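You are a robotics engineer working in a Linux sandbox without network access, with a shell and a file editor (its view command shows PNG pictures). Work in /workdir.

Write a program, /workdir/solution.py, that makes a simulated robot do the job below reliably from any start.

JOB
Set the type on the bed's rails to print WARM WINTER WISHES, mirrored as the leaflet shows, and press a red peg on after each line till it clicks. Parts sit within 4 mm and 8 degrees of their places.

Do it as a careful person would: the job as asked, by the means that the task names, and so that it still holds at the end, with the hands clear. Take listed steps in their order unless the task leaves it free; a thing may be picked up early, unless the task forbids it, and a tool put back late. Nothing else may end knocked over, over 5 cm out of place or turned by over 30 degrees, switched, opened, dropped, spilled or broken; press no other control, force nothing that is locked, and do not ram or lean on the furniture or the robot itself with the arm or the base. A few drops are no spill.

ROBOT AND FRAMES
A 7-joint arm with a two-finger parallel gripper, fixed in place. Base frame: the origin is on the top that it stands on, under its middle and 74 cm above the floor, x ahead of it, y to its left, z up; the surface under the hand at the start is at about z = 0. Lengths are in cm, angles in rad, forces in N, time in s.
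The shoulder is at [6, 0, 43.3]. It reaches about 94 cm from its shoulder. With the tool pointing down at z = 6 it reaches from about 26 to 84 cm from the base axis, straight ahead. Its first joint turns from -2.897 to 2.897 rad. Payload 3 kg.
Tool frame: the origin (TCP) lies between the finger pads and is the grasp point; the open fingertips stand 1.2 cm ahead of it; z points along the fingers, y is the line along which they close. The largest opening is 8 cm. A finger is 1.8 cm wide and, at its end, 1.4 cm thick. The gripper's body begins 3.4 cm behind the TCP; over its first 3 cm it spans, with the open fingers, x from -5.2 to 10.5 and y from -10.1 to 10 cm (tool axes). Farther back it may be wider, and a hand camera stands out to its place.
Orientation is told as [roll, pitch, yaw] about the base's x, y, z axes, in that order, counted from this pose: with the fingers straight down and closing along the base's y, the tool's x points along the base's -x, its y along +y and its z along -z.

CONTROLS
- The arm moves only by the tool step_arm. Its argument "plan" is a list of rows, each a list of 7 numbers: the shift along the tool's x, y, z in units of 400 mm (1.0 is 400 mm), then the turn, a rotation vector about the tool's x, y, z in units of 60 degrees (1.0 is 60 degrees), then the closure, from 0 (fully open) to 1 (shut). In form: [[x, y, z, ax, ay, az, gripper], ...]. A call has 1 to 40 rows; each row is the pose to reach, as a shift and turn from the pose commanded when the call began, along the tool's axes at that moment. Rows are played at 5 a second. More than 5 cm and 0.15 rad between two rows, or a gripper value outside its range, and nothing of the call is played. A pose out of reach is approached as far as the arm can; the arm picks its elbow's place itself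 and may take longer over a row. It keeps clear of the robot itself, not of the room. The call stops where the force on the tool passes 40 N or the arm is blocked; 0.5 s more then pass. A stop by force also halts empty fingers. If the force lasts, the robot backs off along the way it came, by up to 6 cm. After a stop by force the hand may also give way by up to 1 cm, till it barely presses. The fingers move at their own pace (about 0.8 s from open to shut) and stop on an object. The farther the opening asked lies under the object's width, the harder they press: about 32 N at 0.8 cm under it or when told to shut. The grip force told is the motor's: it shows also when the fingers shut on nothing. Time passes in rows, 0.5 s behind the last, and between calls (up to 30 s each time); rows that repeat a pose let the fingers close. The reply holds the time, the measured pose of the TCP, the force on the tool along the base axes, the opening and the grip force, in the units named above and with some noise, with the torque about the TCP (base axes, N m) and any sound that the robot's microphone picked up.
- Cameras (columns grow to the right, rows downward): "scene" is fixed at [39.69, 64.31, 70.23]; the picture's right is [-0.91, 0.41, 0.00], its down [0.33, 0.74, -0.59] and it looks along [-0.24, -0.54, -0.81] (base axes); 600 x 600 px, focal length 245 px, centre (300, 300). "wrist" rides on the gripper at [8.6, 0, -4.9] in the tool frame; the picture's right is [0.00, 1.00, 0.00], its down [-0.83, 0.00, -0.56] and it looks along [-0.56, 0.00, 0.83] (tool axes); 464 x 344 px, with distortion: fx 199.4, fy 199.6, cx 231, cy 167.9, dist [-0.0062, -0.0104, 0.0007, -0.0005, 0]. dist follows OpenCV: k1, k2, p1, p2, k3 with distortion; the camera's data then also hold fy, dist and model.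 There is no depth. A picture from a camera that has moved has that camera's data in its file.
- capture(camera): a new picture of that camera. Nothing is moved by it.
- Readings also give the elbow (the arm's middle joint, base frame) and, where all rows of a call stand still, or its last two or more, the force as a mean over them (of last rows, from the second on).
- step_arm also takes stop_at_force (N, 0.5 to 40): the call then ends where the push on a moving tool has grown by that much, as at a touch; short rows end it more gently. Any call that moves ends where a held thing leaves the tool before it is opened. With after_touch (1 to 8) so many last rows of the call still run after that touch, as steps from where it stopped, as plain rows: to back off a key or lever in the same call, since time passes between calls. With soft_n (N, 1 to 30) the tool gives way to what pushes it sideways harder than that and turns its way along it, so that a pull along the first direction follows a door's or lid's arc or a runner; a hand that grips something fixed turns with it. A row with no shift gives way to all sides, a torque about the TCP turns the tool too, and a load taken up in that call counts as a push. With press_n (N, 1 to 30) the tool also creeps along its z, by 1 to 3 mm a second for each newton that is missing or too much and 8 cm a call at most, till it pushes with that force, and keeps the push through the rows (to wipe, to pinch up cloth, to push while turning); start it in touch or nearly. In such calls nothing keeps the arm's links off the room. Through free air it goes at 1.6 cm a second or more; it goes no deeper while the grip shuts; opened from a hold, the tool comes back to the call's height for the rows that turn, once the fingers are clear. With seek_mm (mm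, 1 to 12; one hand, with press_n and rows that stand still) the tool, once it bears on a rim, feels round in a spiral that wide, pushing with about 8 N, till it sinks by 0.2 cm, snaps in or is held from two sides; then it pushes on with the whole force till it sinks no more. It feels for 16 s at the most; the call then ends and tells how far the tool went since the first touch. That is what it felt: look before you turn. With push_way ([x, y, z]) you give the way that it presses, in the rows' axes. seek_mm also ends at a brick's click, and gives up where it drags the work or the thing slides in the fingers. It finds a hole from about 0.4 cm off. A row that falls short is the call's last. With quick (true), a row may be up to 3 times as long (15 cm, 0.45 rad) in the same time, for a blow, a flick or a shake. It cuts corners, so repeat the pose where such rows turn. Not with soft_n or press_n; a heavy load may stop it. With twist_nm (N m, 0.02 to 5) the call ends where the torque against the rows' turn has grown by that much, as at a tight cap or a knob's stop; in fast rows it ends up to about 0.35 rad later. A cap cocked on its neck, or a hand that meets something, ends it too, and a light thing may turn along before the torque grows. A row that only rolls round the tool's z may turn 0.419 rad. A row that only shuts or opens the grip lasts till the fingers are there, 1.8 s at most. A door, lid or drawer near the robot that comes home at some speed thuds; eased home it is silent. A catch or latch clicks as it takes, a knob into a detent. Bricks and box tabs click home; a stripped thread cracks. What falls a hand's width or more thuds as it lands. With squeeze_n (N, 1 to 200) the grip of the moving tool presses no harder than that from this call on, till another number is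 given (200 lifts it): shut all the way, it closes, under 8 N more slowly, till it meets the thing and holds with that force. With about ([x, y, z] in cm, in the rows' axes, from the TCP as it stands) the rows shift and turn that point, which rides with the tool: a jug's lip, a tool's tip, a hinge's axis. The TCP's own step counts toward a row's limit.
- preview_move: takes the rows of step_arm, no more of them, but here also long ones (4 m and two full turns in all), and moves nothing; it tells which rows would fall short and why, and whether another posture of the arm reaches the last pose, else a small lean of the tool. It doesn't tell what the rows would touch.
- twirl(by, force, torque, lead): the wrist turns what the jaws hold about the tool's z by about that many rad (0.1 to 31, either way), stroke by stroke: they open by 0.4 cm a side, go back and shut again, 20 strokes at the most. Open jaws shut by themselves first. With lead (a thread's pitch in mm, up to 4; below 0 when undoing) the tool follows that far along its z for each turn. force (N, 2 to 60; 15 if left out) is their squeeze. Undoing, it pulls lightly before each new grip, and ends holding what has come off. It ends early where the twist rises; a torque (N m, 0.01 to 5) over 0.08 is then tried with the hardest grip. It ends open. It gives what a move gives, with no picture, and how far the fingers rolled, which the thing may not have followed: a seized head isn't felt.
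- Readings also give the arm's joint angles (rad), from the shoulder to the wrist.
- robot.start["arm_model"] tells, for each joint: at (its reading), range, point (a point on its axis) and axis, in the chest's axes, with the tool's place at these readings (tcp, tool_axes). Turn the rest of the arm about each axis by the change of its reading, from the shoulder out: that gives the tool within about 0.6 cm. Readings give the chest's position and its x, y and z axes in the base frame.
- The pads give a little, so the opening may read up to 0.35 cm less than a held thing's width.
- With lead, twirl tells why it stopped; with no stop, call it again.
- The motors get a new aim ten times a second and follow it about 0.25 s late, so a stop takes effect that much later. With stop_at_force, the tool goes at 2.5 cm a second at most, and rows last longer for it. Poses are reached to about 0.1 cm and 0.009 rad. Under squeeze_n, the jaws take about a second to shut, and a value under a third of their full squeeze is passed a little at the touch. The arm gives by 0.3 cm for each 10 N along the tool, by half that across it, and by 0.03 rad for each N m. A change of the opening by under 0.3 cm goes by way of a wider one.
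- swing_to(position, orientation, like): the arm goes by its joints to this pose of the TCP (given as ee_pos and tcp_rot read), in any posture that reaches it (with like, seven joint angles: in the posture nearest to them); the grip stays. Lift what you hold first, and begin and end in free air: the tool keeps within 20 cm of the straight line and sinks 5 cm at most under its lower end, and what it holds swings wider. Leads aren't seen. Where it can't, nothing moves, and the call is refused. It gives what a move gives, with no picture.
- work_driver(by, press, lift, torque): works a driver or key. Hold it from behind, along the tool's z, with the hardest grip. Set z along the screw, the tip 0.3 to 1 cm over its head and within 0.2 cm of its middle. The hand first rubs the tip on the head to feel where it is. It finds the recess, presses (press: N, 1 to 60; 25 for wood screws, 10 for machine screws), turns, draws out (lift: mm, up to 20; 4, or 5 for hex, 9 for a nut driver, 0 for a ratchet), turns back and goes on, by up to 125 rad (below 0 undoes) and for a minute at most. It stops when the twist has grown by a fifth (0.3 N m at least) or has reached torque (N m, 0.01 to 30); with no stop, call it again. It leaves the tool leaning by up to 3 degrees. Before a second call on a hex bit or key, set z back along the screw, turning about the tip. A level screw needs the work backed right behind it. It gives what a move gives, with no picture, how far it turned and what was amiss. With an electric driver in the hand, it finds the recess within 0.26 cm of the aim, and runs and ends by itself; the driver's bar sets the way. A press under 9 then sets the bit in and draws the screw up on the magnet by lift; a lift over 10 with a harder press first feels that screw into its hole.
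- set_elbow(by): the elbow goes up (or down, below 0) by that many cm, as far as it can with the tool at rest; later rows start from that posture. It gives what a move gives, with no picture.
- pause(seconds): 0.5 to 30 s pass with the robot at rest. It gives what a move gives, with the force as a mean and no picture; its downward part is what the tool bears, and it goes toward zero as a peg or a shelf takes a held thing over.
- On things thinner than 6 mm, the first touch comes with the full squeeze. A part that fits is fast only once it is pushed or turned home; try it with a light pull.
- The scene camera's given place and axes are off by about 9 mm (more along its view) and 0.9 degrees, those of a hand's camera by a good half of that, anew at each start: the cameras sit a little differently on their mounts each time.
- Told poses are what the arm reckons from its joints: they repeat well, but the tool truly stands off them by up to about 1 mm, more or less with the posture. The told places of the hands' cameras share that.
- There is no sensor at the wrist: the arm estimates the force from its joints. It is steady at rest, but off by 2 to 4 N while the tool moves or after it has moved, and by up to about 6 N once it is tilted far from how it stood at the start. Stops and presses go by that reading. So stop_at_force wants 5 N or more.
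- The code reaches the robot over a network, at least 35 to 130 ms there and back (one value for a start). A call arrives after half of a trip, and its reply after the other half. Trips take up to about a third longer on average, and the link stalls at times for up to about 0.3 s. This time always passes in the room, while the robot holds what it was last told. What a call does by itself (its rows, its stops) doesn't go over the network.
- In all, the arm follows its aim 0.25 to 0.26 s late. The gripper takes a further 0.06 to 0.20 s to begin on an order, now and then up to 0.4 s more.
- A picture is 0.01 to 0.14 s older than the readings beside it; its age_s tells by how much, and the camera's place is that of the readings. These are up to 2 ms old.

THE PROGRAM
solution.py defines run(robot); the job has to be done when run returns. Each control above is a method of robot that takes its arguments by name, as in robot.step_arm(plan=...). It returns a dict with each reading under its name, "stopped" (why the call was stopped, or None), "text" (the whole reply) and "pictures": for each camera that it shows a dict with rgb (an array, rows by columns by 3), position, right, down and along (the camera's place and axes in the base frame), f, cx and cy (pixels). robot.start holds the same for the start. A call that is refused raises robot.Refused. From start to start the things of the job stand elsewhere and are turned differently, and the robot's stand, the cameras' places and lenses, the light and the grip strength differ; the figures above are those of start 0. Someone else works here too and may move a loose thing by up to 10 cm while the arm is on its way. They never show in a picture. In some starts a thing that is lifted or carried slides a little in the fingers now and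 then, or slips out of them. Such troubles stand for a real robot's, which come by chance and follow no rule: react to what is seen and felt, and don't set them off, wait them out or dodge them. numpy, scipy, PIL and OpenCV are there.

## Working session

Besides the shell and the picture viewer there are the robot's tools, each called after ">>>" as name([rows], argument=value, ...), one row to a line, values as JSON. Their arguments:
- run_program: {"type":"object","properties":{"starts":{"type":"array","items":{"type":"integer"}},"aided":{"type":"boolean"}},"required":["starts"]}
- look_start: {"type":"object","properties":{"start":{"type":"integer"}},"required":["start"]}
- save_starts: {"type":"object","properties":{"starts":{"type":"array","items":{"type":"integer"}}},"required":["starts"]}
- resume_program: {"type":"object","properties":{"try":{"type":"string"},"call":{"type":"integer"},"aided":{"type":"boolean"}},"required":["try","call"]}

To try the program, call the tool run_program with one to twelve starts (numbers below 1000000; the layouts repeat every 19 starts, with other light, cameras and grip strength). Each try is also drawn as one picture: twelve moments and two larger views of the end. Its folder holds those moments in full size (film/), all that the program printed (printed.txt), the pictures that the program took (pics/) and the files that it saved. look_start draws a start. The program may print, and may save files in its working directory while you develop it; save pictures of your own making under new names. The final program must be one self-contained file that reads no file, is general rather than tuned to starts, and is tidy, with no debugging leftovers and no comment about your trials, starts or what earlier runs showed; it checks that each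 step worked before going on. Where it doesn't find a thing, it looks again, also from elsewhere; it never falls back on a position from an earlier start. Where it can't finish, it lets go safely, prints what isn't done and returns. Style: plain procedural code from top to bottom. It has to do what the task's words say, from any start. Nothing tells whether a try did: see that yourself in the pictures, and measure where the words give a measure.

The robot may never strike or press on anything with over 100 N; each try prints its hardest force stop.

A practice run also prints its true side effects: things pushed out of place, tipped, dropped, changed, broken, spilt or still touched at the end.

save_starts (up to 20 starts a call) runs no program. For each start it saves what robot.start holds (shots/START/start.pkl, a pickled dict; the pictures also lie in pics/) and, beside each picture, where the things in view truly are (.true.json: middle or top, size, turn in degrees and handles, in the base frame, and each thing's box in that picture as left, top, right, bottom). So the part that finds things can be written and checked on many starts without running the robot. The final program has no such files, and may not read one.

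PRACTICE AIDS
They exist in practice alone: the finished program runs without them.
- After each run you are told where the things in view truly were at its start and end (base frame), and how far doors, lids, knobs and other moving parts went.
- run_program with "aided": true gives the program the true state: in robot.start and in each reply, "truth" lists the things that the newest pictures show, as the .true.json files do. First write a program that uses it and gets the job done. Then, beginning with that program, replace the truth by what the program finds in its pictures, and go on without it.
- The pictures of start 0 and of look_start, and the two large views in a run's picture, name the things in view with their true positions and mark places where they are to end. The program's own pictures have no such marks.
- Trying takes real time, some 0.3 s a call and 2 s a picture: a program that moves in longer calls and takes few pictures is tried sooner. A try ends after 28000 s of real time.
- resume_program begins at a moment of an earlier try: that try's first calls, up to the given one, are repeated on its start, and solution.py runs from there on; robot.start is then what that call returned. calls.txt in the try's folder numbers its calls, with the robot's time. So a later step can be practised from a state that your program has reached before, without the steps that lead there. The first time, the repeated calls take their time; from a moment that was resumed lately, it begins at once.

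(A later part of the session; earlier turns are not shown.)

```bash
cd /workdir && sed -n 260,505p src/80_hand.py && cat src/90_run.py && cat src/00_head.py
```

```text
    return choices[np.argmax(clearance(tools, HAND_POINTS, big_solids()) > 0.4), 0]


def entry_of(slot):
    """How far short of its slot a block has to come down."""
    before = slot[0], max(0, slot[1] - 1)
    seen = [-local(slot_pose(before), part.pose[:3, 3])[0] for part in now.parts if part.slot == before]
    return max(shortfall(slot), shortfall(before), *seen)


def open_slots(slots):
    return [slot for slot in slots if all(part.slot != slot for part in now.parts)]


def held_offset(goal):
    return local(goal, now.held.pose[:3, 3])


def held_by(goal, *offset):
    """The tool pose that holds the part at an offset from its goal."""
    return holding_at(goal @ pose(offset))


def grip_suits_slot():
    """Whether the part sits upright in the fingers, with their tips clear of its neighbour and of the bed."""
    half = now.held.size / 2
    tips = local(now.grip, finger_points(now.reply["gripper_width"]))
    tips = tips[tips[:, 2] < half[2]]
    gap = 0.17 if now.held.kind == PEG else 0.03
    return now.grip[2, 2] < -0.93 and np.all(tips[:, 0] < half[0] + gap) and np.all(tips[:, 2] > 0.2 - half[2])


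def seat_block(goal, back):
    """Lowers the held block short of its place, feels for the rail to either side and slides the block up."""
    play(line(now.tool, held_by(goal, -back - 0.15, 0, 2.8)))
    if not creep(held_by(goal, -back - 0.1, 0, 1.0), 7, 0.4):
        return False
    for aside in now.rail_offset + np.array([0, 0.1, -0.1, 0.2, -0.2]):
        play([held_by(goal, -back, aside, 0.85)])
        creep(held_by(goal, -back, aside, -0.4), 6, 0.1)
        DBG('down', held_offset(goal), aside, np.array(now.reply['force']) @ goal[:3, :3])
        if held_offset(goal)[2] < 0.28 or now.reply["gripper_width"] < 0.9:
            break
    else:
        return False
    now.rail_offset = 0.7 * aside
    for lift in (0.05, 0.0, 0.0):
        if held_offset(goal)[0] < -0.1:
            creep(shifted(now.tool, lift * UP + (0.05 - held_offset(goal)[0]) * goal[:3, 0]), 12, 0.12)
            DBG('slid', held_offset(goal), np.array(now.reply['force']) @ goal[:3, :3])
    return True


def seat_peg(goal):
    """Presses the held peg on its stud; tells whether it clicked."""
    play(line(now.tool, held_by(goal, 0, 0, 2.8)))
    if not creep(held_by(goal, 0, 0, 1.6), 7, 0.4):
        return False
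    play([held_by(goal, 0, 0, 1.5)])
    creep(held_by(goal, 0, 0, -0.4), 6, 0.1)
    DBG('down', held_offset(goal), np.array(now.reply['force']) @ goal[:3, :3])
    if "snap" not in str(now.reply.get("heard")) and now.reply["gripper_width"] > 0.9:
        play([now.tool] * 2, press_n=15, seek_mm=4)
        DBG('sought', held_offset(goal), np.array(now.reply['force']) @ goal[:3, :3])
    return "snap" in str(now.reply.get("heard"))


def seen_short(part, goal, views):
    """How far short of its goal the views show a part standing square on the bed; None if they don't show it so."""
    forget(part)
    best, least_worth = None, 0.45
    for short, view in product((0,) if part.kind == PEG else np.arange(0, 3, 0.5), nearest_views(goal[:3, 3], views)):
        seen = judged(fit_part(new_part(part.kind, goal @ pose((-short, 0, 0))), [view], (4, 3)), [view])
        at = local(goal, seen.pose[:3, 3])
        DBG('placed', part.kind, seen.worth, seen.read, at, np.degrees(rotation_vector(goal[:3, :3].T @ seen.pose[:3, :3])), short)
        square = seen.pose[2, 2] > 0.995 and (part.kind == PEG or apart(seen.pose, goal)[1] < 0.1)
        along = 0 if part.kind == PEG else min(0, at[0])
        if square and seen.worth > least_worth and np.linalg.norm(at - (along, 0, 0)) < 0.35:
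            best, least_worth = -along, seen.worth
            if seen.worth > 0.65:
                break
    now.parts.append(part)
    return best


def measure_short(part, goal, views):
    """As the views show it, or, where that isn't at its goal, as closer looks do."""
    short = seen_short(part, goal, views)
    if short is None or short > SHORT_ENOUGH:
        again = seen_short(part, goal, views_around(goal[:3, 3], 15))
        return short if again is None else again
    return short


def close_up(row, short):
    for part in now.parts:
        if part.slot and part.slot[0] == row and part.kind != PEG:
            part.pose = slot_pose(part.slot, short)


def release_in(slot):
    """Lets go of a seated part and looks at it; tells whether it stands in its slot."""
    planned = shortfall(slot)
    part = let_go(now.reply["gripper_width"] + (0.9 if now.held.kind == PEG else 0.42))
    close_up(slot[0], planned)
    short = measure_short(part, slot_pose(slot, planned), [snap()])
    part.examined = False
    if short is not None and short <= SHORT_ENOUGH:
        part.slot, part.pose = slot, slot_pose(slot, planned)
    elif short is not None:
        part.pose = slot_pose(slot, planned + short)
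        close_up(slot[0], planned + short)
    return part.slot is not None


def way_round(end):
    """Tool poses and postures that lead to a pose by the bed's corners, so as not to pass over the type that is set."""
    corners = carry(now.bed, [(x, y, end[2, 3]) for x, y in ((-12, 11.5), (12, 11.5), (12, -11.5), (-12, -11.5))])
    tools = [pose(corner, end[:3, :3]) for corner in corners] + [end]
    postures, reached = solve_joints(tools, solve_joints([end])[0][0])
    free = reached & (free_room(tools, postures, now.opening) > 0) & (posture_strain(postures) < 1.5)
    taken = np.reshape([part.pose[:2, 3] for part in now.parts if part.slot], (-1, 1, 2))

    def risk(way):
        places = [now.tool[:2, 3]] + [tools[k][:2, 3] for k in way]
        points = np.vstack([np.linspace(a, b, int(np.linalg.norm(b - a)) + 1) for a, b in zip(places, places[1:])])
        return 0.08 * len(points) + (np.linalg.norm(points - taken, axis=2) < 4).any(0).sum()

    ways = [way + [4] for way in ([], [0], [2], [1, 0], [2, 3]) if free[way].all()]
    return [(tools[k], postures[k]) for k in min(ways, key=risk)]


def deliver(slot):
    """Carries the held part to its slot and seats it; tells whether it then stands there."""
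    goal, back = slot_pose(slot, shortfall(slot)), entry_of(slot) - shortfall(slot) + 0.2
    for attempt in range(3):
        for tool, posture in way_round(held_by(goal, -7, -4, 3.8)):
            travel(tool, posture)
            if not holding():
                return False
        check_grip()
        if not grip_suits_slot():
            DBG('UNSUITED', now.grip)
            break
        tool = held_by(goal, -back - 0.15, 0, 3.4)
        seated = travel(tool, solve_joints([tool], now.joints)[0][0]) and (
            seat_peg(goal) if now.held.kind == PEG else seat_block(goal, back + 0.2 * attempt))
        if not holding():
            return False
        if seated:
            return release_in(slot)
        rise(3.8 - held_offset(goal)[2])
    if holding():
        set_aside()
    search_near(goal[:3, 3])
    return False


def strays_on_bed(parts):
    """The loose parts that lie in the way of the lines, the highest and the farthest from the stops first."""
    zone = box((-9.5, -8.3, 0), (8.5, 8.3, 9), now.bed)
    strays = [part for part in parts if box_distance(zone, corners_of(part)).min() < 0]
    return sorted(strays, key=lambda part: local(now.bed, part.pose[:3, 3]) @ (1, 0, -10))


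def in_surplus(part):
    """Whether more parts of this kind seem to be there than the job has, so that one of them was misread."""
    return sum(other.kind == part.kind for other in now.parts) > ALL_KINDS.count(part.kind)


def parts_to_try():
    """The loose parts that haven't been given up on, the least tried first."""
    return sorted((part for part in loose_parts() if part.tries < 8), key=lambda part: part.tries)


def fill(slot):
    """Finds a part for a slot and sets it there; tells whether that worked."""
    kind, searches = kind_for(slot), [0.8, -0.8]

    def slot_grasp(part):
        return direct_grasp(part, slot_pose(slot, entry_of(slot))) if part.kind == kind else None

    def effort(part):
        """The cost of bringing a part straight to the slot; infinite while it or others must be shifted first."""
        grasp = all(stray is part for stray in strays_on_bed(parts_to_try())) and slot_grasp(part)
        return grasp.total + part.tries if grasp and grasp.total < 3 + 2 * part.tries else np.inf

    def clearing_grasp(part):
        if np.isfinite(effort(part)):
            return None
        return strays_on_bed([part]) and part.kind != UNREAD and direct_grasp(part, part.pose) or shifting_grasp(part)

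    for _ in range(30):
        CHECK(('fill', slot, kind))
        loose = parts_to_try()
        strays, fitting = strays_on_bed(loose), [part for part in loose if part.kind == kind]
        efforts = [effort(part) for part in fitting]
        awkward = strays or fitting or [part for part in loose if part.kind == UNREAD and kind != PEG]
        suspects = [part for part in loose if in_surplus(part) and not part.examined]
        if strays and not strays[0].examined:
            examine(strays[0])
        elif np.isfinite(efforts).any():
            part = fitting[np.argmin(efforts)]
            part.tries += 1
            if take(part, slot_grasp) and deliver(slot):
                return True
        elif awkward and not awkward[0].examined and not awkward[0].read:
            examine(awkward[0])
        elif awkward:
            if take(awkward[0], clearing_grasp):
                set_aside()
            awkward[0].tries += 1
        elif now.doubts:
            inspect(now.doubts.pop(0))
        elif suspects:
            examine(suspects[0])
        elif searches:
            now.least_worth = 0.45
            search_table(tour(BED_VIEWS[:3] + TABLE_VIEWS, searches.pop()))
        else:
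            break
    return False


def check_slots():
    """Looks over all that is set; a part that is amiss counts as loose again, with the rest of its line."""
    views = tour(BED_VIEWS[1:])
    for part in sorted((part for part in now.parts if part.slot), key=lambda part: part.slot):
        short = part.slot and measure_short(part, slot_pose(part.slot), views)
        if part.slot and (short is None or short > 0.33):
            row, column = part.slot
            DBG('AMISS', part.slot)
            for other in now.parts:
                if other.slot and other.slot[0] == row and other.slot[1] >= column:
                    other.slot, other.tries, other.examined = None, 0, False


def complete(slots):
    """Fills the slots in their order until a look over the bed finds all of them filled."""
    for _ in range(3):
        if not all(fill(slot) for slot in open_slots(slots)):
            return False
        check_slots()
        if not open_slots(slots):
            return True
    return False


# ---------------------------------------------------------------- the job

def survey():
    """Finds the bed, the leaflet and the parts; tells whether the bed was found."""
    far = [make_view(now.robot.start["pictures"]["scene"], False)]
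    SAVE(far[0]); SAVE(make_view(now.robot.start["pictures"]["wrist"], True))
    for swerve in (0.0, 0.6, -0.6):
        now.bed = find_mat(far)
        if now.bed is None:
            far = [snap("scene")]
            continue
        now.leaflet = now.bed @ pose((*LEAFLET_FOOT, 0), turn(x=np.pi / 2 - LEAFLET_LEAN))
        if forearm_at_post():
            unwind()
        views = tour(BED_VIEWS, swerve)
        if views and calibrate(views):
            views += tour(TABLE_VIEWS)
            calibrate(views)
            find_leaflet(views)
            learn_wood(views)
            search_table(views)
            return True
        now.mount = np.eye(4)
        far = views + [snap("scene")]
    return False


def run(robot):
    vars(now).clear()
    vars(now).update(robot=COUNTED(robot), mount=np.eye(4), parts=[], held=None, opening=8.0, rail_offset=0.0,
                     shunned=[], doubts=[], least_worth=0.52)
    note(robot.start)
    read_arm_model(robot.start)
    blocks = [(row, column) for row, letters in enumerate(LINES) for column in range(len(letters))]
    pegs = [(row, len(letters)) for row, letters in enumerate(LINES)]
    if survey():
        if complete(blocks):
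            complete(blocks + pegs)
        tour(BED_VIEWS[:1])
    else:
        print("The hand could not get a close look at the bed.")
    for row, column in open_slots(blocks + pegs):
        kind = kind_for((row, column))
        print(f"Not done: line {row + 1}, place {column + 1} ({NAMES.get(kind, kind)}).")
"""Sets WARM WINTER WISHES in wooden type on the bed's rails and pegs each line.

Lengths are in cm and angles in rad. A pose is a 4 x 4 matrix in the base frame.
The bed's frame lies on the table under the bed's middle, with x along the rails
toward the brass stops and y toward the leaflet. A block's frame lies in its middle,
with x along its groove, y toward the head of its letter and z out of its face.
"""
from functools import lru_cache
from itertools import product
from types import SimpleNamespace

import cv2
import numpy as np
from scipy.ndimage import gaussian_filter
from scipy.optimize import least_squares
from scipy.spatial.transform import Rotation

MAT_SIZE, MAT_RIM, MAT_TOP, MAT_MIDDLE = (66.62, 26.6), 0.4, 0.9, (0.0, 4.48)
BED_SIZE, BED_EDGE, BED_TOP = (23.1, 15.22), 1.9, 2.05
RAILS, RAIL_LENGTHS, RAIL_TOP = (4.8, 0.0, -4.8), (12.66, 12.82, 12.73), 2.55
STUDS, STUD_TOP = (-6.94, -7.12, -7.02), 3.2
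STOP_SIZE, STOP_TOP, STOP_FACE = (0.8, 3.0), 3.3, 7.0
LEAFLET_SIZE, LEAFLET_LEAN, LEAFLET_FOOT = (42.0, 29.7), 0.52, (0.0, 23.5)
PLATE = ((-25.0, -12.6, 0.0), (15.0, 21.7, 10.0))
POST = ((-25.0, 8.0, 10.0), (-10.0, 22.0, 120.0))

LINES = ("WARM*", "WINTER", "WISHES")
WIDTHS = {"W": 3.02, "A": 2.22, "R": 2.12, "M": 2.32, "*": 2.73, "I": 1.31, "N": 2.04, "T": 2.35, "E": 1.93,
          "S": 2.18, "H": 2.01}
SYMMETRIC = "IN*"
LOOKALIKE_TURNS = {"*": (np.pi / 3, -np.pi / 3), "S": (np.pi,), "H": (np.pi,)}
BLOCK_LENGTH, BLOCK_HEIGHT, RELIEF = 3.0, 2.3, 0.2
TYPE_TOP = BED_TOP + BLOCK_HEIGHT
GROOVE_WIDTH, GROOVE_DEPTH = 0.48, 0.68
PEG, PEG_RADIUS, PEG_HEIGHT, PEG_CHAMFER = "o", 1.08, 2.2, 0.12
ALL_KINDS = "".join(line + PEG for line in LINES)
NAMES = {"*": "snowflake", PEG: "red peg"}

# Outlines of the mirrored letters in mm, clockwise, with their holes counterclockwise.
GLYPHS = {
    "W": [[(-13.5, 11.5), (-9.2, 11.5), (-5.8, -4.5), (-2.3, 11.5), (2.3, 11.5), (5.8, -4.5), (9.2, 11.5),
           (13.5, 11.5), (8.4, -11.5), (3.5, -11.5), (0, 4.5), (-3.5, -11.5), (-8.4, -11.5)]],
    "A": [[(-9.6, -11.5), (-2.3, 11.5), (2.3, 11.5), (9.6, -11.5), (5.3, -11.5), (3.6, -6), (-3.6, -6), (-5.3, -11.5)],
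          [(-2.4, -2), (2.4, -2), (0, 5.8)]],
    "R": [[(9, 11.5), (9, -11.5), (4.8, -11.5), (4.8, -2.8), (0.2, -2.8), (-4.5, -11.5), (-9, -11.5), (-4, -2),
           (-7.2, 0.5), (-8.2, 4.5), (-7, 9), (-2.5, 11.5)],
          [(4.8, 7.6), (-2, 7.6), (-4, 4.4), (-2, 1.2), (4.8, 1.2)]],
    "M": [[(-10.1, 11.5), (-4.5, 11.5), (0, -3.5), (4.5, 11.5), (10.1, 11.5), (10.1, -11.5), (6.2, -11.5), (6.2, 4),
           (1.4, -11.5), (-1.4, -11.5), (-6.2, 4), (-6.2, -11.5), (-10.1, -11.5)]],
    "*": [[(radius * np.cos(np.radians(arm + by)), -radius * np.sin(np.radians(arm + by))) for arm in range(0, 360, 60)
           for by, radius in ((0, 12.3), (7, 11.3), (18, 8.4), (30, 9.4), (42, 8.4), (53, 11.3))]],
    "I": [[(-2.1, 11.5), (2.1, 11.5), (2.1, -11.5), (-2.1, -11.5)]],
    "N": [[(-8.6, 11.5), (-4.5, 11.5), (-4.5, -5), (3.7, 11.5), (8.6, 11.5), (8.6, -11.5), (4.5, -11.5), (4.5, 5),
           (-3.7, -11.5), (-8.6, -11.5)]],
    "T": [[(-8.4, 11.5), (8.4, 11.5), (8.4, 7.6), (2.1, 7.6), (2.1, -11.5), (-2.1, -11.5), (-2.1, 7.6), (-8.4, 7.6)]],
    "E": [[(-7.5, 11.5), (8, 11.5), (8, -11.5), (-8, -11.5), (-8, -7.7), (3.8, -7.7), (3.8, -2), (-6.5, -2),
           (-6.5, 2), (3.8, 2), (3.8, 7.6), (-7.5, 7.6)]],
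    "S": [[(-7.8, 5.6), (-6, 9.6), (-2, 11.7), (2, 11.7), (6, 9.6), (7.7, 5), (6, 0.7), (2, -1.5), (-2.5, -2.8),
           (-4.2, -5), (-2.5, -7.5), (0.5, -8), (3.5, -7), (4.8, -4.6), (8.6, -5.4), (6.5, -9.7), (2, -11.9),
           (-2, -11.9), (-6.5, -9.7), (-8.5, -5), (-6.5, -0.5), (-2, 1.7), (2, 2.9), (3.3, 5), (2, 7.2), (0, 7.8),
           (-2.7, 7), (-3.8, 4.9)]],
    "H": [[(-8.6, 11.5), (-4.3, 11.5), (-4.3, 2.5), (4.3, 2.5), (4.3, 11.5), (8.6, 11.5), (8.6, -11.5), (4.3, -11.5),
           (4.3, -1.6), (-4.3, -1.6), (-4.3, -11.5), (-8.6, -11.5)]],
}

SHORT_ENOUGH = 0.24
UNREAD = "?"
CREASE, CROWN, ROUND, DARK, GLYPH = range(5)
WARM, INK, RED = (1, 0, -1), (1, -2, 1), (1, -1, 0)
CAMERA_AT, SIGHT_TILT = (8.6, 0.0, -4.9), 0.42
DOWN = np.diag([-1.0, 1.0, -1.0])
UP = np.array([0.0, 0.0, 1.0])

# Views that cover the bed and the table: the point in the bed's frame, the distance, the slant and the heading.
BED_VIEWS = ((0, 8, 28, 0.3, 1.57), (0, 0, 18, 0.42, 2.9), (0, 0, 17, 0.0, 1.57), (0, 0, 18, 0.42, 0.2))
TABLE_VIEWS = ((-14, 19, 20, 0.3, 0.4), (-12, -14, 22, 0.2, 1.57), (-33, -11, 22, 0.2, 1.57), (-37, 5, 22, 0.2, 1.57),
               (-33, 18, 21, 0.1, 1.57), (-11, 19, 21, 0.0, 1.57), (11, 19, 21, 0.0, 1.57), (32, 18, 21, 0.1, 1.57),
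               (34, 4, 22, 0.2, 1.57), (29, -8, 22, 0.2, 1.57), (9, -14, 22, 0.2, 1.57), (14, 19, 20, 0.3, 2.7))

# What is known at the moment: the robot's last reply, the bed, the camera's mount, the parts and the one in the hand.
now = SimpleNamespace()
```

View /workdir/a.png

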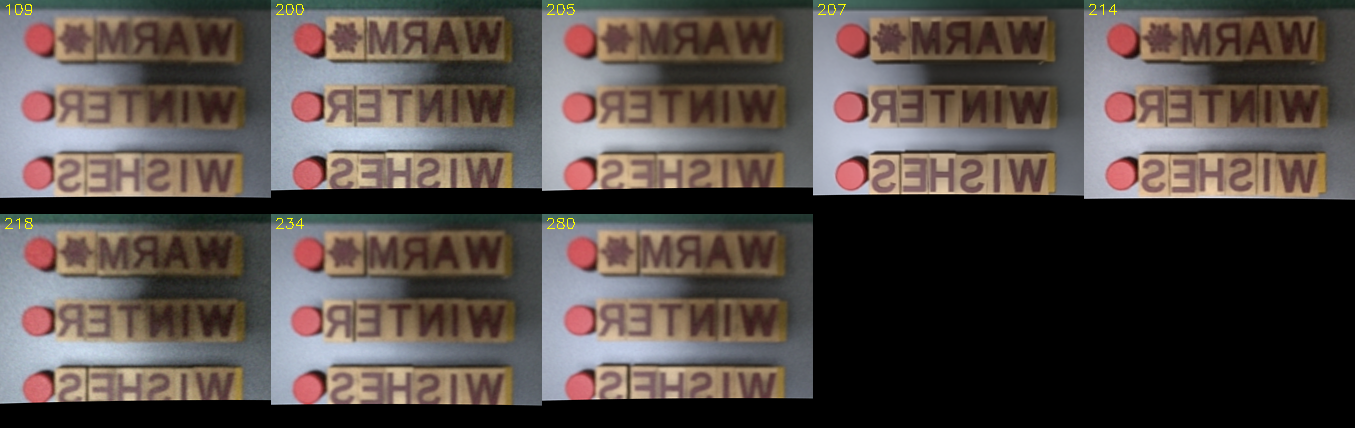

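```bash
cd /workdir && cat src/30_move.py | sed -n 1,185p; ls runs/033_start234 | head -20; sed -n 40,48p runs/033_start234/calls.txt | cut -c1-400
```

```text
# ---------------------------------------------------------------- moving

def note(reply):
    now.reply = reply
    now.tool = told_pose(reply)
    now.joints = np.array(reply["joint angles"])
    if now.held:
        now.held.pose = now.tool @ now.grip
    return reply


def play(poses, opening=None, **options):
    """Runs the tool through nearby poses in one call; an opening is kept from then on."""
    if opening is not None:
        now.opening = opening
    rows = []
    for target in poses:
        step = np.linalg.inv(now.tool) @ target
        rows.append([*(step[:3, 3] / 40), *(rotation_vector(step[:3, :3]) / (np.pi / 3)), 1 - now.opening / 8])
    try:
        reply = note(now.robot.step_arm(plan=np.array(rows).tolist(), **options))
    except now.robot.Refused:
        DBG('REFUSED')
        return False
    distance, angle = apart(now.tool, poses[-1])
    return not reply["stopped"] and distance < 1.2 and angle < 0.05


def line(start, end, stride=4.5):
    """Poses on the straight way from one pose to another."""
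    distance, angle = apart(start, end)
    count = int(max(1, np.ceil(distance / stride), np.ceil(angle / 0.14)))
    vector = rotation_vector(start[:3, :3].T @ end[:3, :3])
    return [pose(start[:3, 3] + part * (end[:3, 3] - start[:3, 3]), start[:3, :3] @ turn(*(part * vector)))
            for part in np.arange(1, count + 1) / count]


def elbow_room():
    """How far the elbow stays from the walls."""
    return min(box_distance(wall, now.reply["elbow"]) for wall in walls()) - 7.5


def mind_elbow():
    """Raises an elbow that has swung out toward a wall."""
    if elbow_room() < 7:
        try:
            note(now.robot.set_elbow(by=12))
        except now.robot.Refused:
            pass
        DBG('elbow', elbow_room(), now.joints)


def follow(poses, opening=None):
    """Runs the tool along a fine path in few calls; if it meets something, it goes back and shuns that goal."""
    rows = [now.tool]
    for target, ahead in zip(poses, poses[1:] + [None]):
        distance, angle = apart(rows[-1], target if ahead is None else ahead)
        if ahead is None or distance > 4.5 or angle > 0.14:
            rows += line(rows[-1], target)
    first, least_room = 1, min(2.5, elbow_room() - 0.3)
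    while first < len(rows):
        last = first + 1
        while last < min(len(rows), first + min(40, elbow_room() / 3)) and apart(now.tool, rows[last])[1] < 3.0:
            last += 1
        arrived = play(rows[first:last], opening)
        mind_elbow()
        if elbow_room() < least_room or any(word in str(now.reply["stopped"]) for word in ("blocked", "force")):
            print("The arm's way is blocked; going back.")
            now.shunned.append((rows[-1], (7, 0.5)))
            reached = np.argmin([np.dot(apart(now.tool, row), (1, 30)) for row in rows[:last]])
            play(line(now.tool, rows[max(0, reached - 2)], 2.0))
            return False
        if not arrived:
            return False
        first = last
    return True


def shunning(tools):
    """An extra cost for tool poses near one that the arm failed to get to, or to grip from."""
    return np.array([3.0 * sum(alike(tool, goal, *near) for goal, near in now.shunned) for tool in tools])


def joint_path(tools, postures):
    """Poses and postures that lead through the given ones, evenly in the joints."""
    poses, steps = [], []
    errors = np.linalg.inv(arm_shape(np.array(postures))[0]) @ np.array(tools)
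    errors = np.hstack([errors[:, :3, 3], rotation_vector(errors[:, :3, :3])])
    for k in range(len(tools) - 1):
        count = int(max(np.abs(postures[k + 1] - postures[k]).max() / 0.035, apart(tools[k], tools[k + 1])[0])) + 1
        parts = np.arange(1, count + 1)[:, None] / count
        joints = postures[k] + parts * (postures[k + 1] - postures[k])
        poses += [tool @ nudge(errors[k] + part * (errors[k + 1] - errors[k]))
                  for tool, part in zip(arm_shape(joints)[0], parts)]
        steps.append(joints)
    return poses, np.vstack(steps)


def raised(tool, posture, height):
    """A pose above the given one, drawn toward the arm's easy range as far as it must be."""
    outward = unit((tool[:3, 3] - now.joint_points[0]) * [1, 1, 0])
    tools = [shifted(tool, UP * height + outward * out) for out in (0, -3, 3, -7, 7, -12, 12, -20)]
    joints, reached = solve_joints(tools, posture)
    best = np.argmax(np.minimum(free_room(tools, joints, now.opening), 0.5) + 10 * reached)
    return tools[best], joints[best]


def stopovers(target, posture):
    """Ever wider ways to a pose, as the poses and postures between: none, over both ends, or first a step aside."""
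    yield []
    for height in (1.5, 3.5, 7, 12, 20):
        yield [raised(now.tool, now.joints, height), raised(target, posture, height)]
    steps = [shifted(now.tool, turn(z=heading) @ (18, 0, 4)) for heading in np.arange(8) * np.pi / 4]
    for step, joints, reached in zip(steps, *solve_joints(steps, now.joints)):
        if reached:
            yield [(step, joints), raised(target, posture, 12)]


def travel(target, posture, opening=None):
    """Goes through free air to a pose, on the first way that is clear."""
    widest = max(now.opening, opening or 0, now.reply["gripper_width"])
    best = None
    for between in stopovers(target, posture):
        poses, joints = joint_path(*zip((now.tool, now.joints), *between, (target, posture)))
        checked = np.array([now.tool] + poses[::2] + [target])
        room = free_room(checked, np.vstack([now.joints, joints[::2], posture]), widest)
        places = checked[:, :3, 3]
        allowed = [room[end] + 0.25 * np.linalg.norm(places - places[end], axis=1) for end in (0, -1)]
        spare = (room - np.minimum(np.min(allowed, 0), 0)).min()
        if best is None or spare > best[0] + 0.1:
            best = spare, poses
        if best[0] > -0.3:
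            break
    DBG('travel', len(between), round(best[0], 2), len(best[1]))
    return best[0] > -1.0 and follow(best[1], opening)


def swing(joints):
    """Goes by the joints to a nearby posture, if the walls and the robot's own body allow it."""
    tools, points, _ = arm_shape(joints[None])
    place, angles = tools[0, :3, 3], Rotation.from_matrix(tools[0, :3, :3] @ DOWN).as_euler("xyz")
    if distance_to(walls(), np.vstack([points[0], place])).min() < 11:
        return False
    try:
        note(now.robot.swing_to(position=place.tolist(), orientation=angles.tolist(), like=joints.tolist()))
    except now.robot.Refused:
        return False
    DBG('swing', now.joints, elbow_room())
    return not now.reply["stopped"]


def forearm_at_post():
    points = arm_shape(now.joints[None])[1][0]
    return box_distance(box(*POST), np.linspace(points[3], points[5], 12)).min() < 3


def unwind():
    """Brings an arm that is caught at the post into the open, by way of an upright posture."""
    toward = now.bed[:3, 3] - now.joint_points[0]
    heading, roll = np.arctan2(toward[1], toward[0]), now.joints[6]
    for goal in ((heading, -0.3, 0, 1.1, 0, 0.6, roll), (heading, 0, 0, 2.1, 0, 0.6, roll)):
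        for _ in range(16):
            whole = np.clip(goal - now.joints, -0.4, 0.4)
            steps = [whole * np.isin(range(7), some) for some in (range(7), [3], [0, 2], [1], [4, 5])]
            if not any(np.abs(step).max() > 0.25 and swing(now.joints + step) for step in steps):
                break


def creep(target, force, stride=0.5):
    """Moves straight to a pose and stops at a touch; tells whether it got there."""
    return play(line(now.tool, target, max(stride, apart(now.tool, target)[0] / 39)), stop_at_force=force)


def rise(height):
    """Lifts the tool straight along its pads, gently at first."""
    way = rising_way(now.tool)
    clear = shifted(now.tool, min(height, 1.8) * way)
    return play(line(now.tool, clear, 0.6) + line(clear, shifted(now.tool, height * way), 2.0))


def rising_way(tool):
    """The most upward way that runs along the pads."""
    return unit(UP - tool[:3, 1] * tool[2, 1])
calls.txt
film
film.png
log.txt
pics
printed.txt
solution.py
state_103.pkl
state_125.pkl
state_142.pkl
state_167.pkl
state_182.pkl
state_201.pkl
state_208.pkl
state_213.pkl
state_233.pkl
state_250.pkl
state_269.pkl
state_288.pkl
state_307.pkl
40 57.7 s capture
41 60.8 s step_arm
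42 60.9 s capture
43 61.8 s step_arm
44 63.7 s step_arm
45 65.5 s step_arm
46 68.9 s step_arm
47 69.0 s capture
48 69.9 s step_arm
```

```bash
cd /workdir && cat dbg.py; grep -h -A3 -B3 "MISSED" runs/03[12]_start*/log.txt | cut -c1-200 | head -80
```

```text
import pickle as _pk, time as _tm
_T0 = _tm.time(); _N = [0]; _V = []; _CALLS = [0]
def DBG(*a):
    with open("log.txt", "a") as f: print('[%d %d c%d v%d]' % (_tm.time() - _T0, getattr(now, 'reply', {}).get('clock', 0), _CALLS[0], _N[0] - 1), *[np.round(x, 2).tolist() if isinstance(x, (np.ndarray, float)) else x for x in a], file=f)
def _state():
    return {k: v for k, v in vars(now).items() if k not in ('robot', 'views')} | {'parts': [SimpleNamespace(**vars(p) | {'views': []}) if p.views else p for p in now.parts]} | {'reply': {k: v for k, v in now.reply.items() if k != 'pictures'}}
def SAVE(view):
    view.number = _N[0]; _N[0] += 1
    with open('views.pkl', 'ab') as f:
        _pk.dump({k: v for k, v in vars(view).items() if k in ('told', 'on_hand', 'tool', 'opening', 'rgb', 'focal', 'centre', 'dist', 'number')} | {'state': _state(), 'call': _CALLS[0], 'truth': getattr(now.robot, 'truth', None)}, f)
def SAVED(view):
    SAVE(view); return view
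def CHECK(name):
    DBG('CHECK', name)
    _pk.dump(_state(), open('state_%d.pkl' % _CALLS[0], 'wb'))
def RESTORE(robot, path):
    now.shunned = []; now.least_worth = 0.52; vars(now).update(_pk.load(open('/workdir/runs/' + path, 'rb'))); [vars(p).setdefault('views', []) for p in now.parts]; now.robot = COUNTED(robot); _CALLS[0] = int(path.split('_')[-1][:-4])
class COUNTED:
    def __init__(self, robot): self.robot, self.start, self.Refused = robot, robot.start, robot.Refused
    def __getattr__(self, name):
        if name == 'truth': return None
        def call(**k):
            r = getattr(self.robot, name)(**k); _CALLS[0] += 1
            if 'truth' in r: self.truth = r['truth']
            if r.get('stopped') or 'heard' in r: DBG('STOP', name, str(r.get('stopped'))[:70], '| HEARD', r.get('heard'))
            return r
        return call

def rays(view, pixels):
    plain = cv2.undistortPoints(((np.reshape(pixels, (-1, 1, 2)) - view.centre) / view.focal), np.eye(3), view.dist)
    return unit(np.c_[plain[:, 0], np.ones(len(plain))] @ camera_of(view)[:3, :3].T)
```

```bash
cd /workdir && export OMP_NUM_THREADS=1 OPENBLAS_NUM_THREADS=1 && cat > t52.py <<'EOF'
import pickle, numpy as np, cv2, sys
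def load(run):
    out=[]
    with open(f'runs/{run}/views.pkl','rb') as f:
        while True:
            try: out.append(pickle.load(f))
            except EOFError: break
    return out
tiles=[]
for run,vs in (('033_start234',(21,22,55,56,57)),('033_start214',(82,83)),('033_start205',(37,38))):
    V=load(run)
    for v in vs:
        im=cv2.cvtColor(np.array(V[v]['rgb']),cv2.COLOR_RGB2BGR)
        im=cv2.convertScaleAbs(im,alpha=1.3)
        cv2.putText(im,f'{run} v{v} c{V[v]["call"]}',(5,15),0,0.5,(0,255,255),1)
        tiles.append(im)
        st=V[v]['state']
        print(run,v,np.round(V[v]['tool'][:3,3],2),st['reply']['force'],st['reply']['gripper_width'],np.round(st['joints'],2))
tiles=[cv2.resize(t,(464,344)) for t in tiles]
cv2.imwrite('a.png',np.vstack([np.hstack(tiles[k:k+3]) for k in (0,3,6)]))
EOF
python3 t52.py; grep -A8 MISSED runs/033_start{205,234,214}/log.txt | cut -c1-200
```

```text
033_start234 21 [35.17 40.93  7.94] [0.4, -0.2, 0.7] 4.39 [ 0.67  0.64  0.2   2.29 -0.51  0.23 -1.83]
033_start234 22 [14.4  67.83  7.07] [-0.7, -1.7, -0.4] 4.39 [ 1.3   0.98  0.16  1.56 -0.21  0.62 -0.79]
033_start234 55 [35.4  41.06  8.03] [0.5, -2.0, -2.3] 3.65 [ 1.03  0.63 -0.06  2.24  0.39  0.36  0.59]
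033_start234 56 [35.23 41.13  8.01] [0.4, -0.1, -0.5] 4.36 [ 1.03  0.63 -0.06  2.24  0.38  0.37  0.6 ]
033_start234 57 [35.16 41.1   8.  ] [-0.7, -0.6, -0.4] 4.36 [ 0.37  0.72  0.47  2.22 -0.58  0.41 -1.84]
033_start214 82 [51.15 -8.71  7.92] [-0.1, 1.8, -0.7] 3.58 [-0.14  0.56 -0.03  2.44  0.12  0.13  0.36]
033_start214 83 [51.54 -8.89  8.06] [-0.1, -0.3, -1.0] 2.9 [-0.27  0.6   0.05  2.25  0.17  0.58  0.26]
033_start205 37 [  4.31 -15.58   7.38] [0.8, -1.2, -0.9] 5.03 [-1.16  0.6  -0.28  2.7   0.14  0.83 -0.46]
033_start205 38 [ 45.73 -43.58   7.68] [-0.1, -0.9, -0.1] 4.44 [-0.7   0.78 -0.13  1.93  0.28  0.52  0.34]
runs/033_start205/log.txt:[285 201 c140 v37] MISSED W
runs/033_start205/log.txt-[287 202 c141 v37] CHECK ('fill', (1, 0), 'W')
runs/033_start205/log.txt-[287 202 c141 v37] travel 0 0.6 51
runs/033_start205/log.txt-[292 207 c144 v38] again W W 3.02 0.74 0.89 [-0.03, 0.07, 0.08] tilt 31.04
runs/033_start205/log.txt-[292 207 c144 v38] travel 0 0.29 7
runs/033_start205/log.txt-[297 211 c147 v38] shut 2.92 3.02 0.75 5.5 [0.0, -0.3, -0.5]
runs/033_start205/log.txt-[300 213 c149 v39] grip W 0.6 [0.02, 0.02, -0.03] [0.02, -0.07, 0.04] 2.92
runs/033_start205/log.txt-[301 213 c149 v39] aside [16.02, 11.73, 3.16] 16.55 9.17
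runs/033_start205/log.txt-[301 213 c149 v39] travel 0 0.39 25
--
runs/033_start234/log.txt:[101 63 c44 v21] MISSED W
runs/033_start234/log.txt-[103 65 c45 v21] CHECK ('fill', (0, 0), 'W')
runs/033_start234/log.txt-[103 65 c45 v21] travel 0 1.65 35
runs/033_start234/log.txt-[106 68 c47 v22] again W W 3.02 0.82 0.94 [-0.0, -0.04, 0.0] tilt 0.06
runs/033_start234/log.txt-[107 68 c47 v22] travel 0 0.68 7
runs/033_start234/log.txt-[110 73 c50 v22] shut 2.95 3.0 0.09 0.06 [0.2, -0.7, -0.5]
runs/033_start234/log.txt-[112 75 c51 v22] travel 0 -0.29 40
runs/033_start234/log.txt-[117 78 c53 v23] grip W 0.57 [-0.18, -0.07, -0.05] [-0.17, 0.18, 0.06] 2.95
runs/033_start234/log.txt-[117 78 c53 v23] travel 0 0.98 8
--
runs/033_start234/log.txt:[467 325 c207 v55] MISSED W
runs/033_start234/log.txt-[468 327 c208 v55] CHECK ('fill', (1, 0), 'W')
runs/033_start234/log.txt-[468 327 c208 v55] travel 0 1.8 7
runs/033_start234/log.txt-[470 328 c210 v56] again W W 3.02 0.82 0.93 [-0.02, -0.05, 0.0] tilt 0.16
runs/033_start234/log.txt-[470 328 c210 v56] travel 0 0.48 7
runs/033_start234/log.txt-[473 329 c212 v56] STOP step_arm stopped in row 6: the force on the tool changed by as much as was aske | HEARD None
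runs/033_start234/log.txt:[473 331 c212 v56] MISSED W
runs/033_start234/log.txt-[475 332 c213 v56] CHECK ('fill', (1, 0), 'W')
runs/033_start234/log.txt-[476 332 c213 v56] travel 0 1.8 86
runs/033_start234/log.txt-[482 340 c217 v57] again W W 3.02 0.88 0.93 [0.27, -0.02, -0.0] tilt 0.07
runs/033_start234/log.txt-[483 340 c217 v57] travel 0 0.29 22
runs/033_start234/log.txt-[486 345 c220 v57] shut 2.95 3.0 4.15 6.82 [-0.4, -1.4, -0.6]
runs/033_start234/log.txt-[488 347 c221 v57] travel 2 1.0 46
runs/033_start234/log.txt-[495 350 c224 v58] grip W 0.65 [-0.03, 0.06, 0.05] [0.03, 1.11, 0.08] 2.95
runs/033_start234/log.txt-[495 350 c224 v58] travel 0 0.73 10
--
runs/033_start214/log.txt:[900 602 c394 v82] MISSED S
runs/033_start214/log.txt-[902 604 c395 v82] CHECK ('fill', (2, 2), 'S')
runs/033_start214/log.txt-[902 604 c395 v82] travel 0 1.8 13
runs/033_start214/log.txt-[905 605 c397 v83] again S S 2.18 1.06 0.97 [0.0, 0.04, -0.0] tilt 0.28
runs/033_start214/log.txt-[905 605 c397 v83] travel 0 0.39 2
runs/033_start214/log.txt-[910 610 c400 v83] shut 2.12 2.18 0.73 16.8 [-1.3, -0.2, -1.5]
runs/033_start214/log.txt-[914 611 c402 v84] grip S 0.71 [-0.12, 0.05, -0.15] [0.05, 1.27, 0.07] 2.12
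runs/033_start214/log.txt-[914 611 c402 v84] aside [-15.98, 12.11, 2.89] 15.92 0.0
runs/033_start214/log.txt-[914 611 c402 v84] travel 0 0.07 21
```

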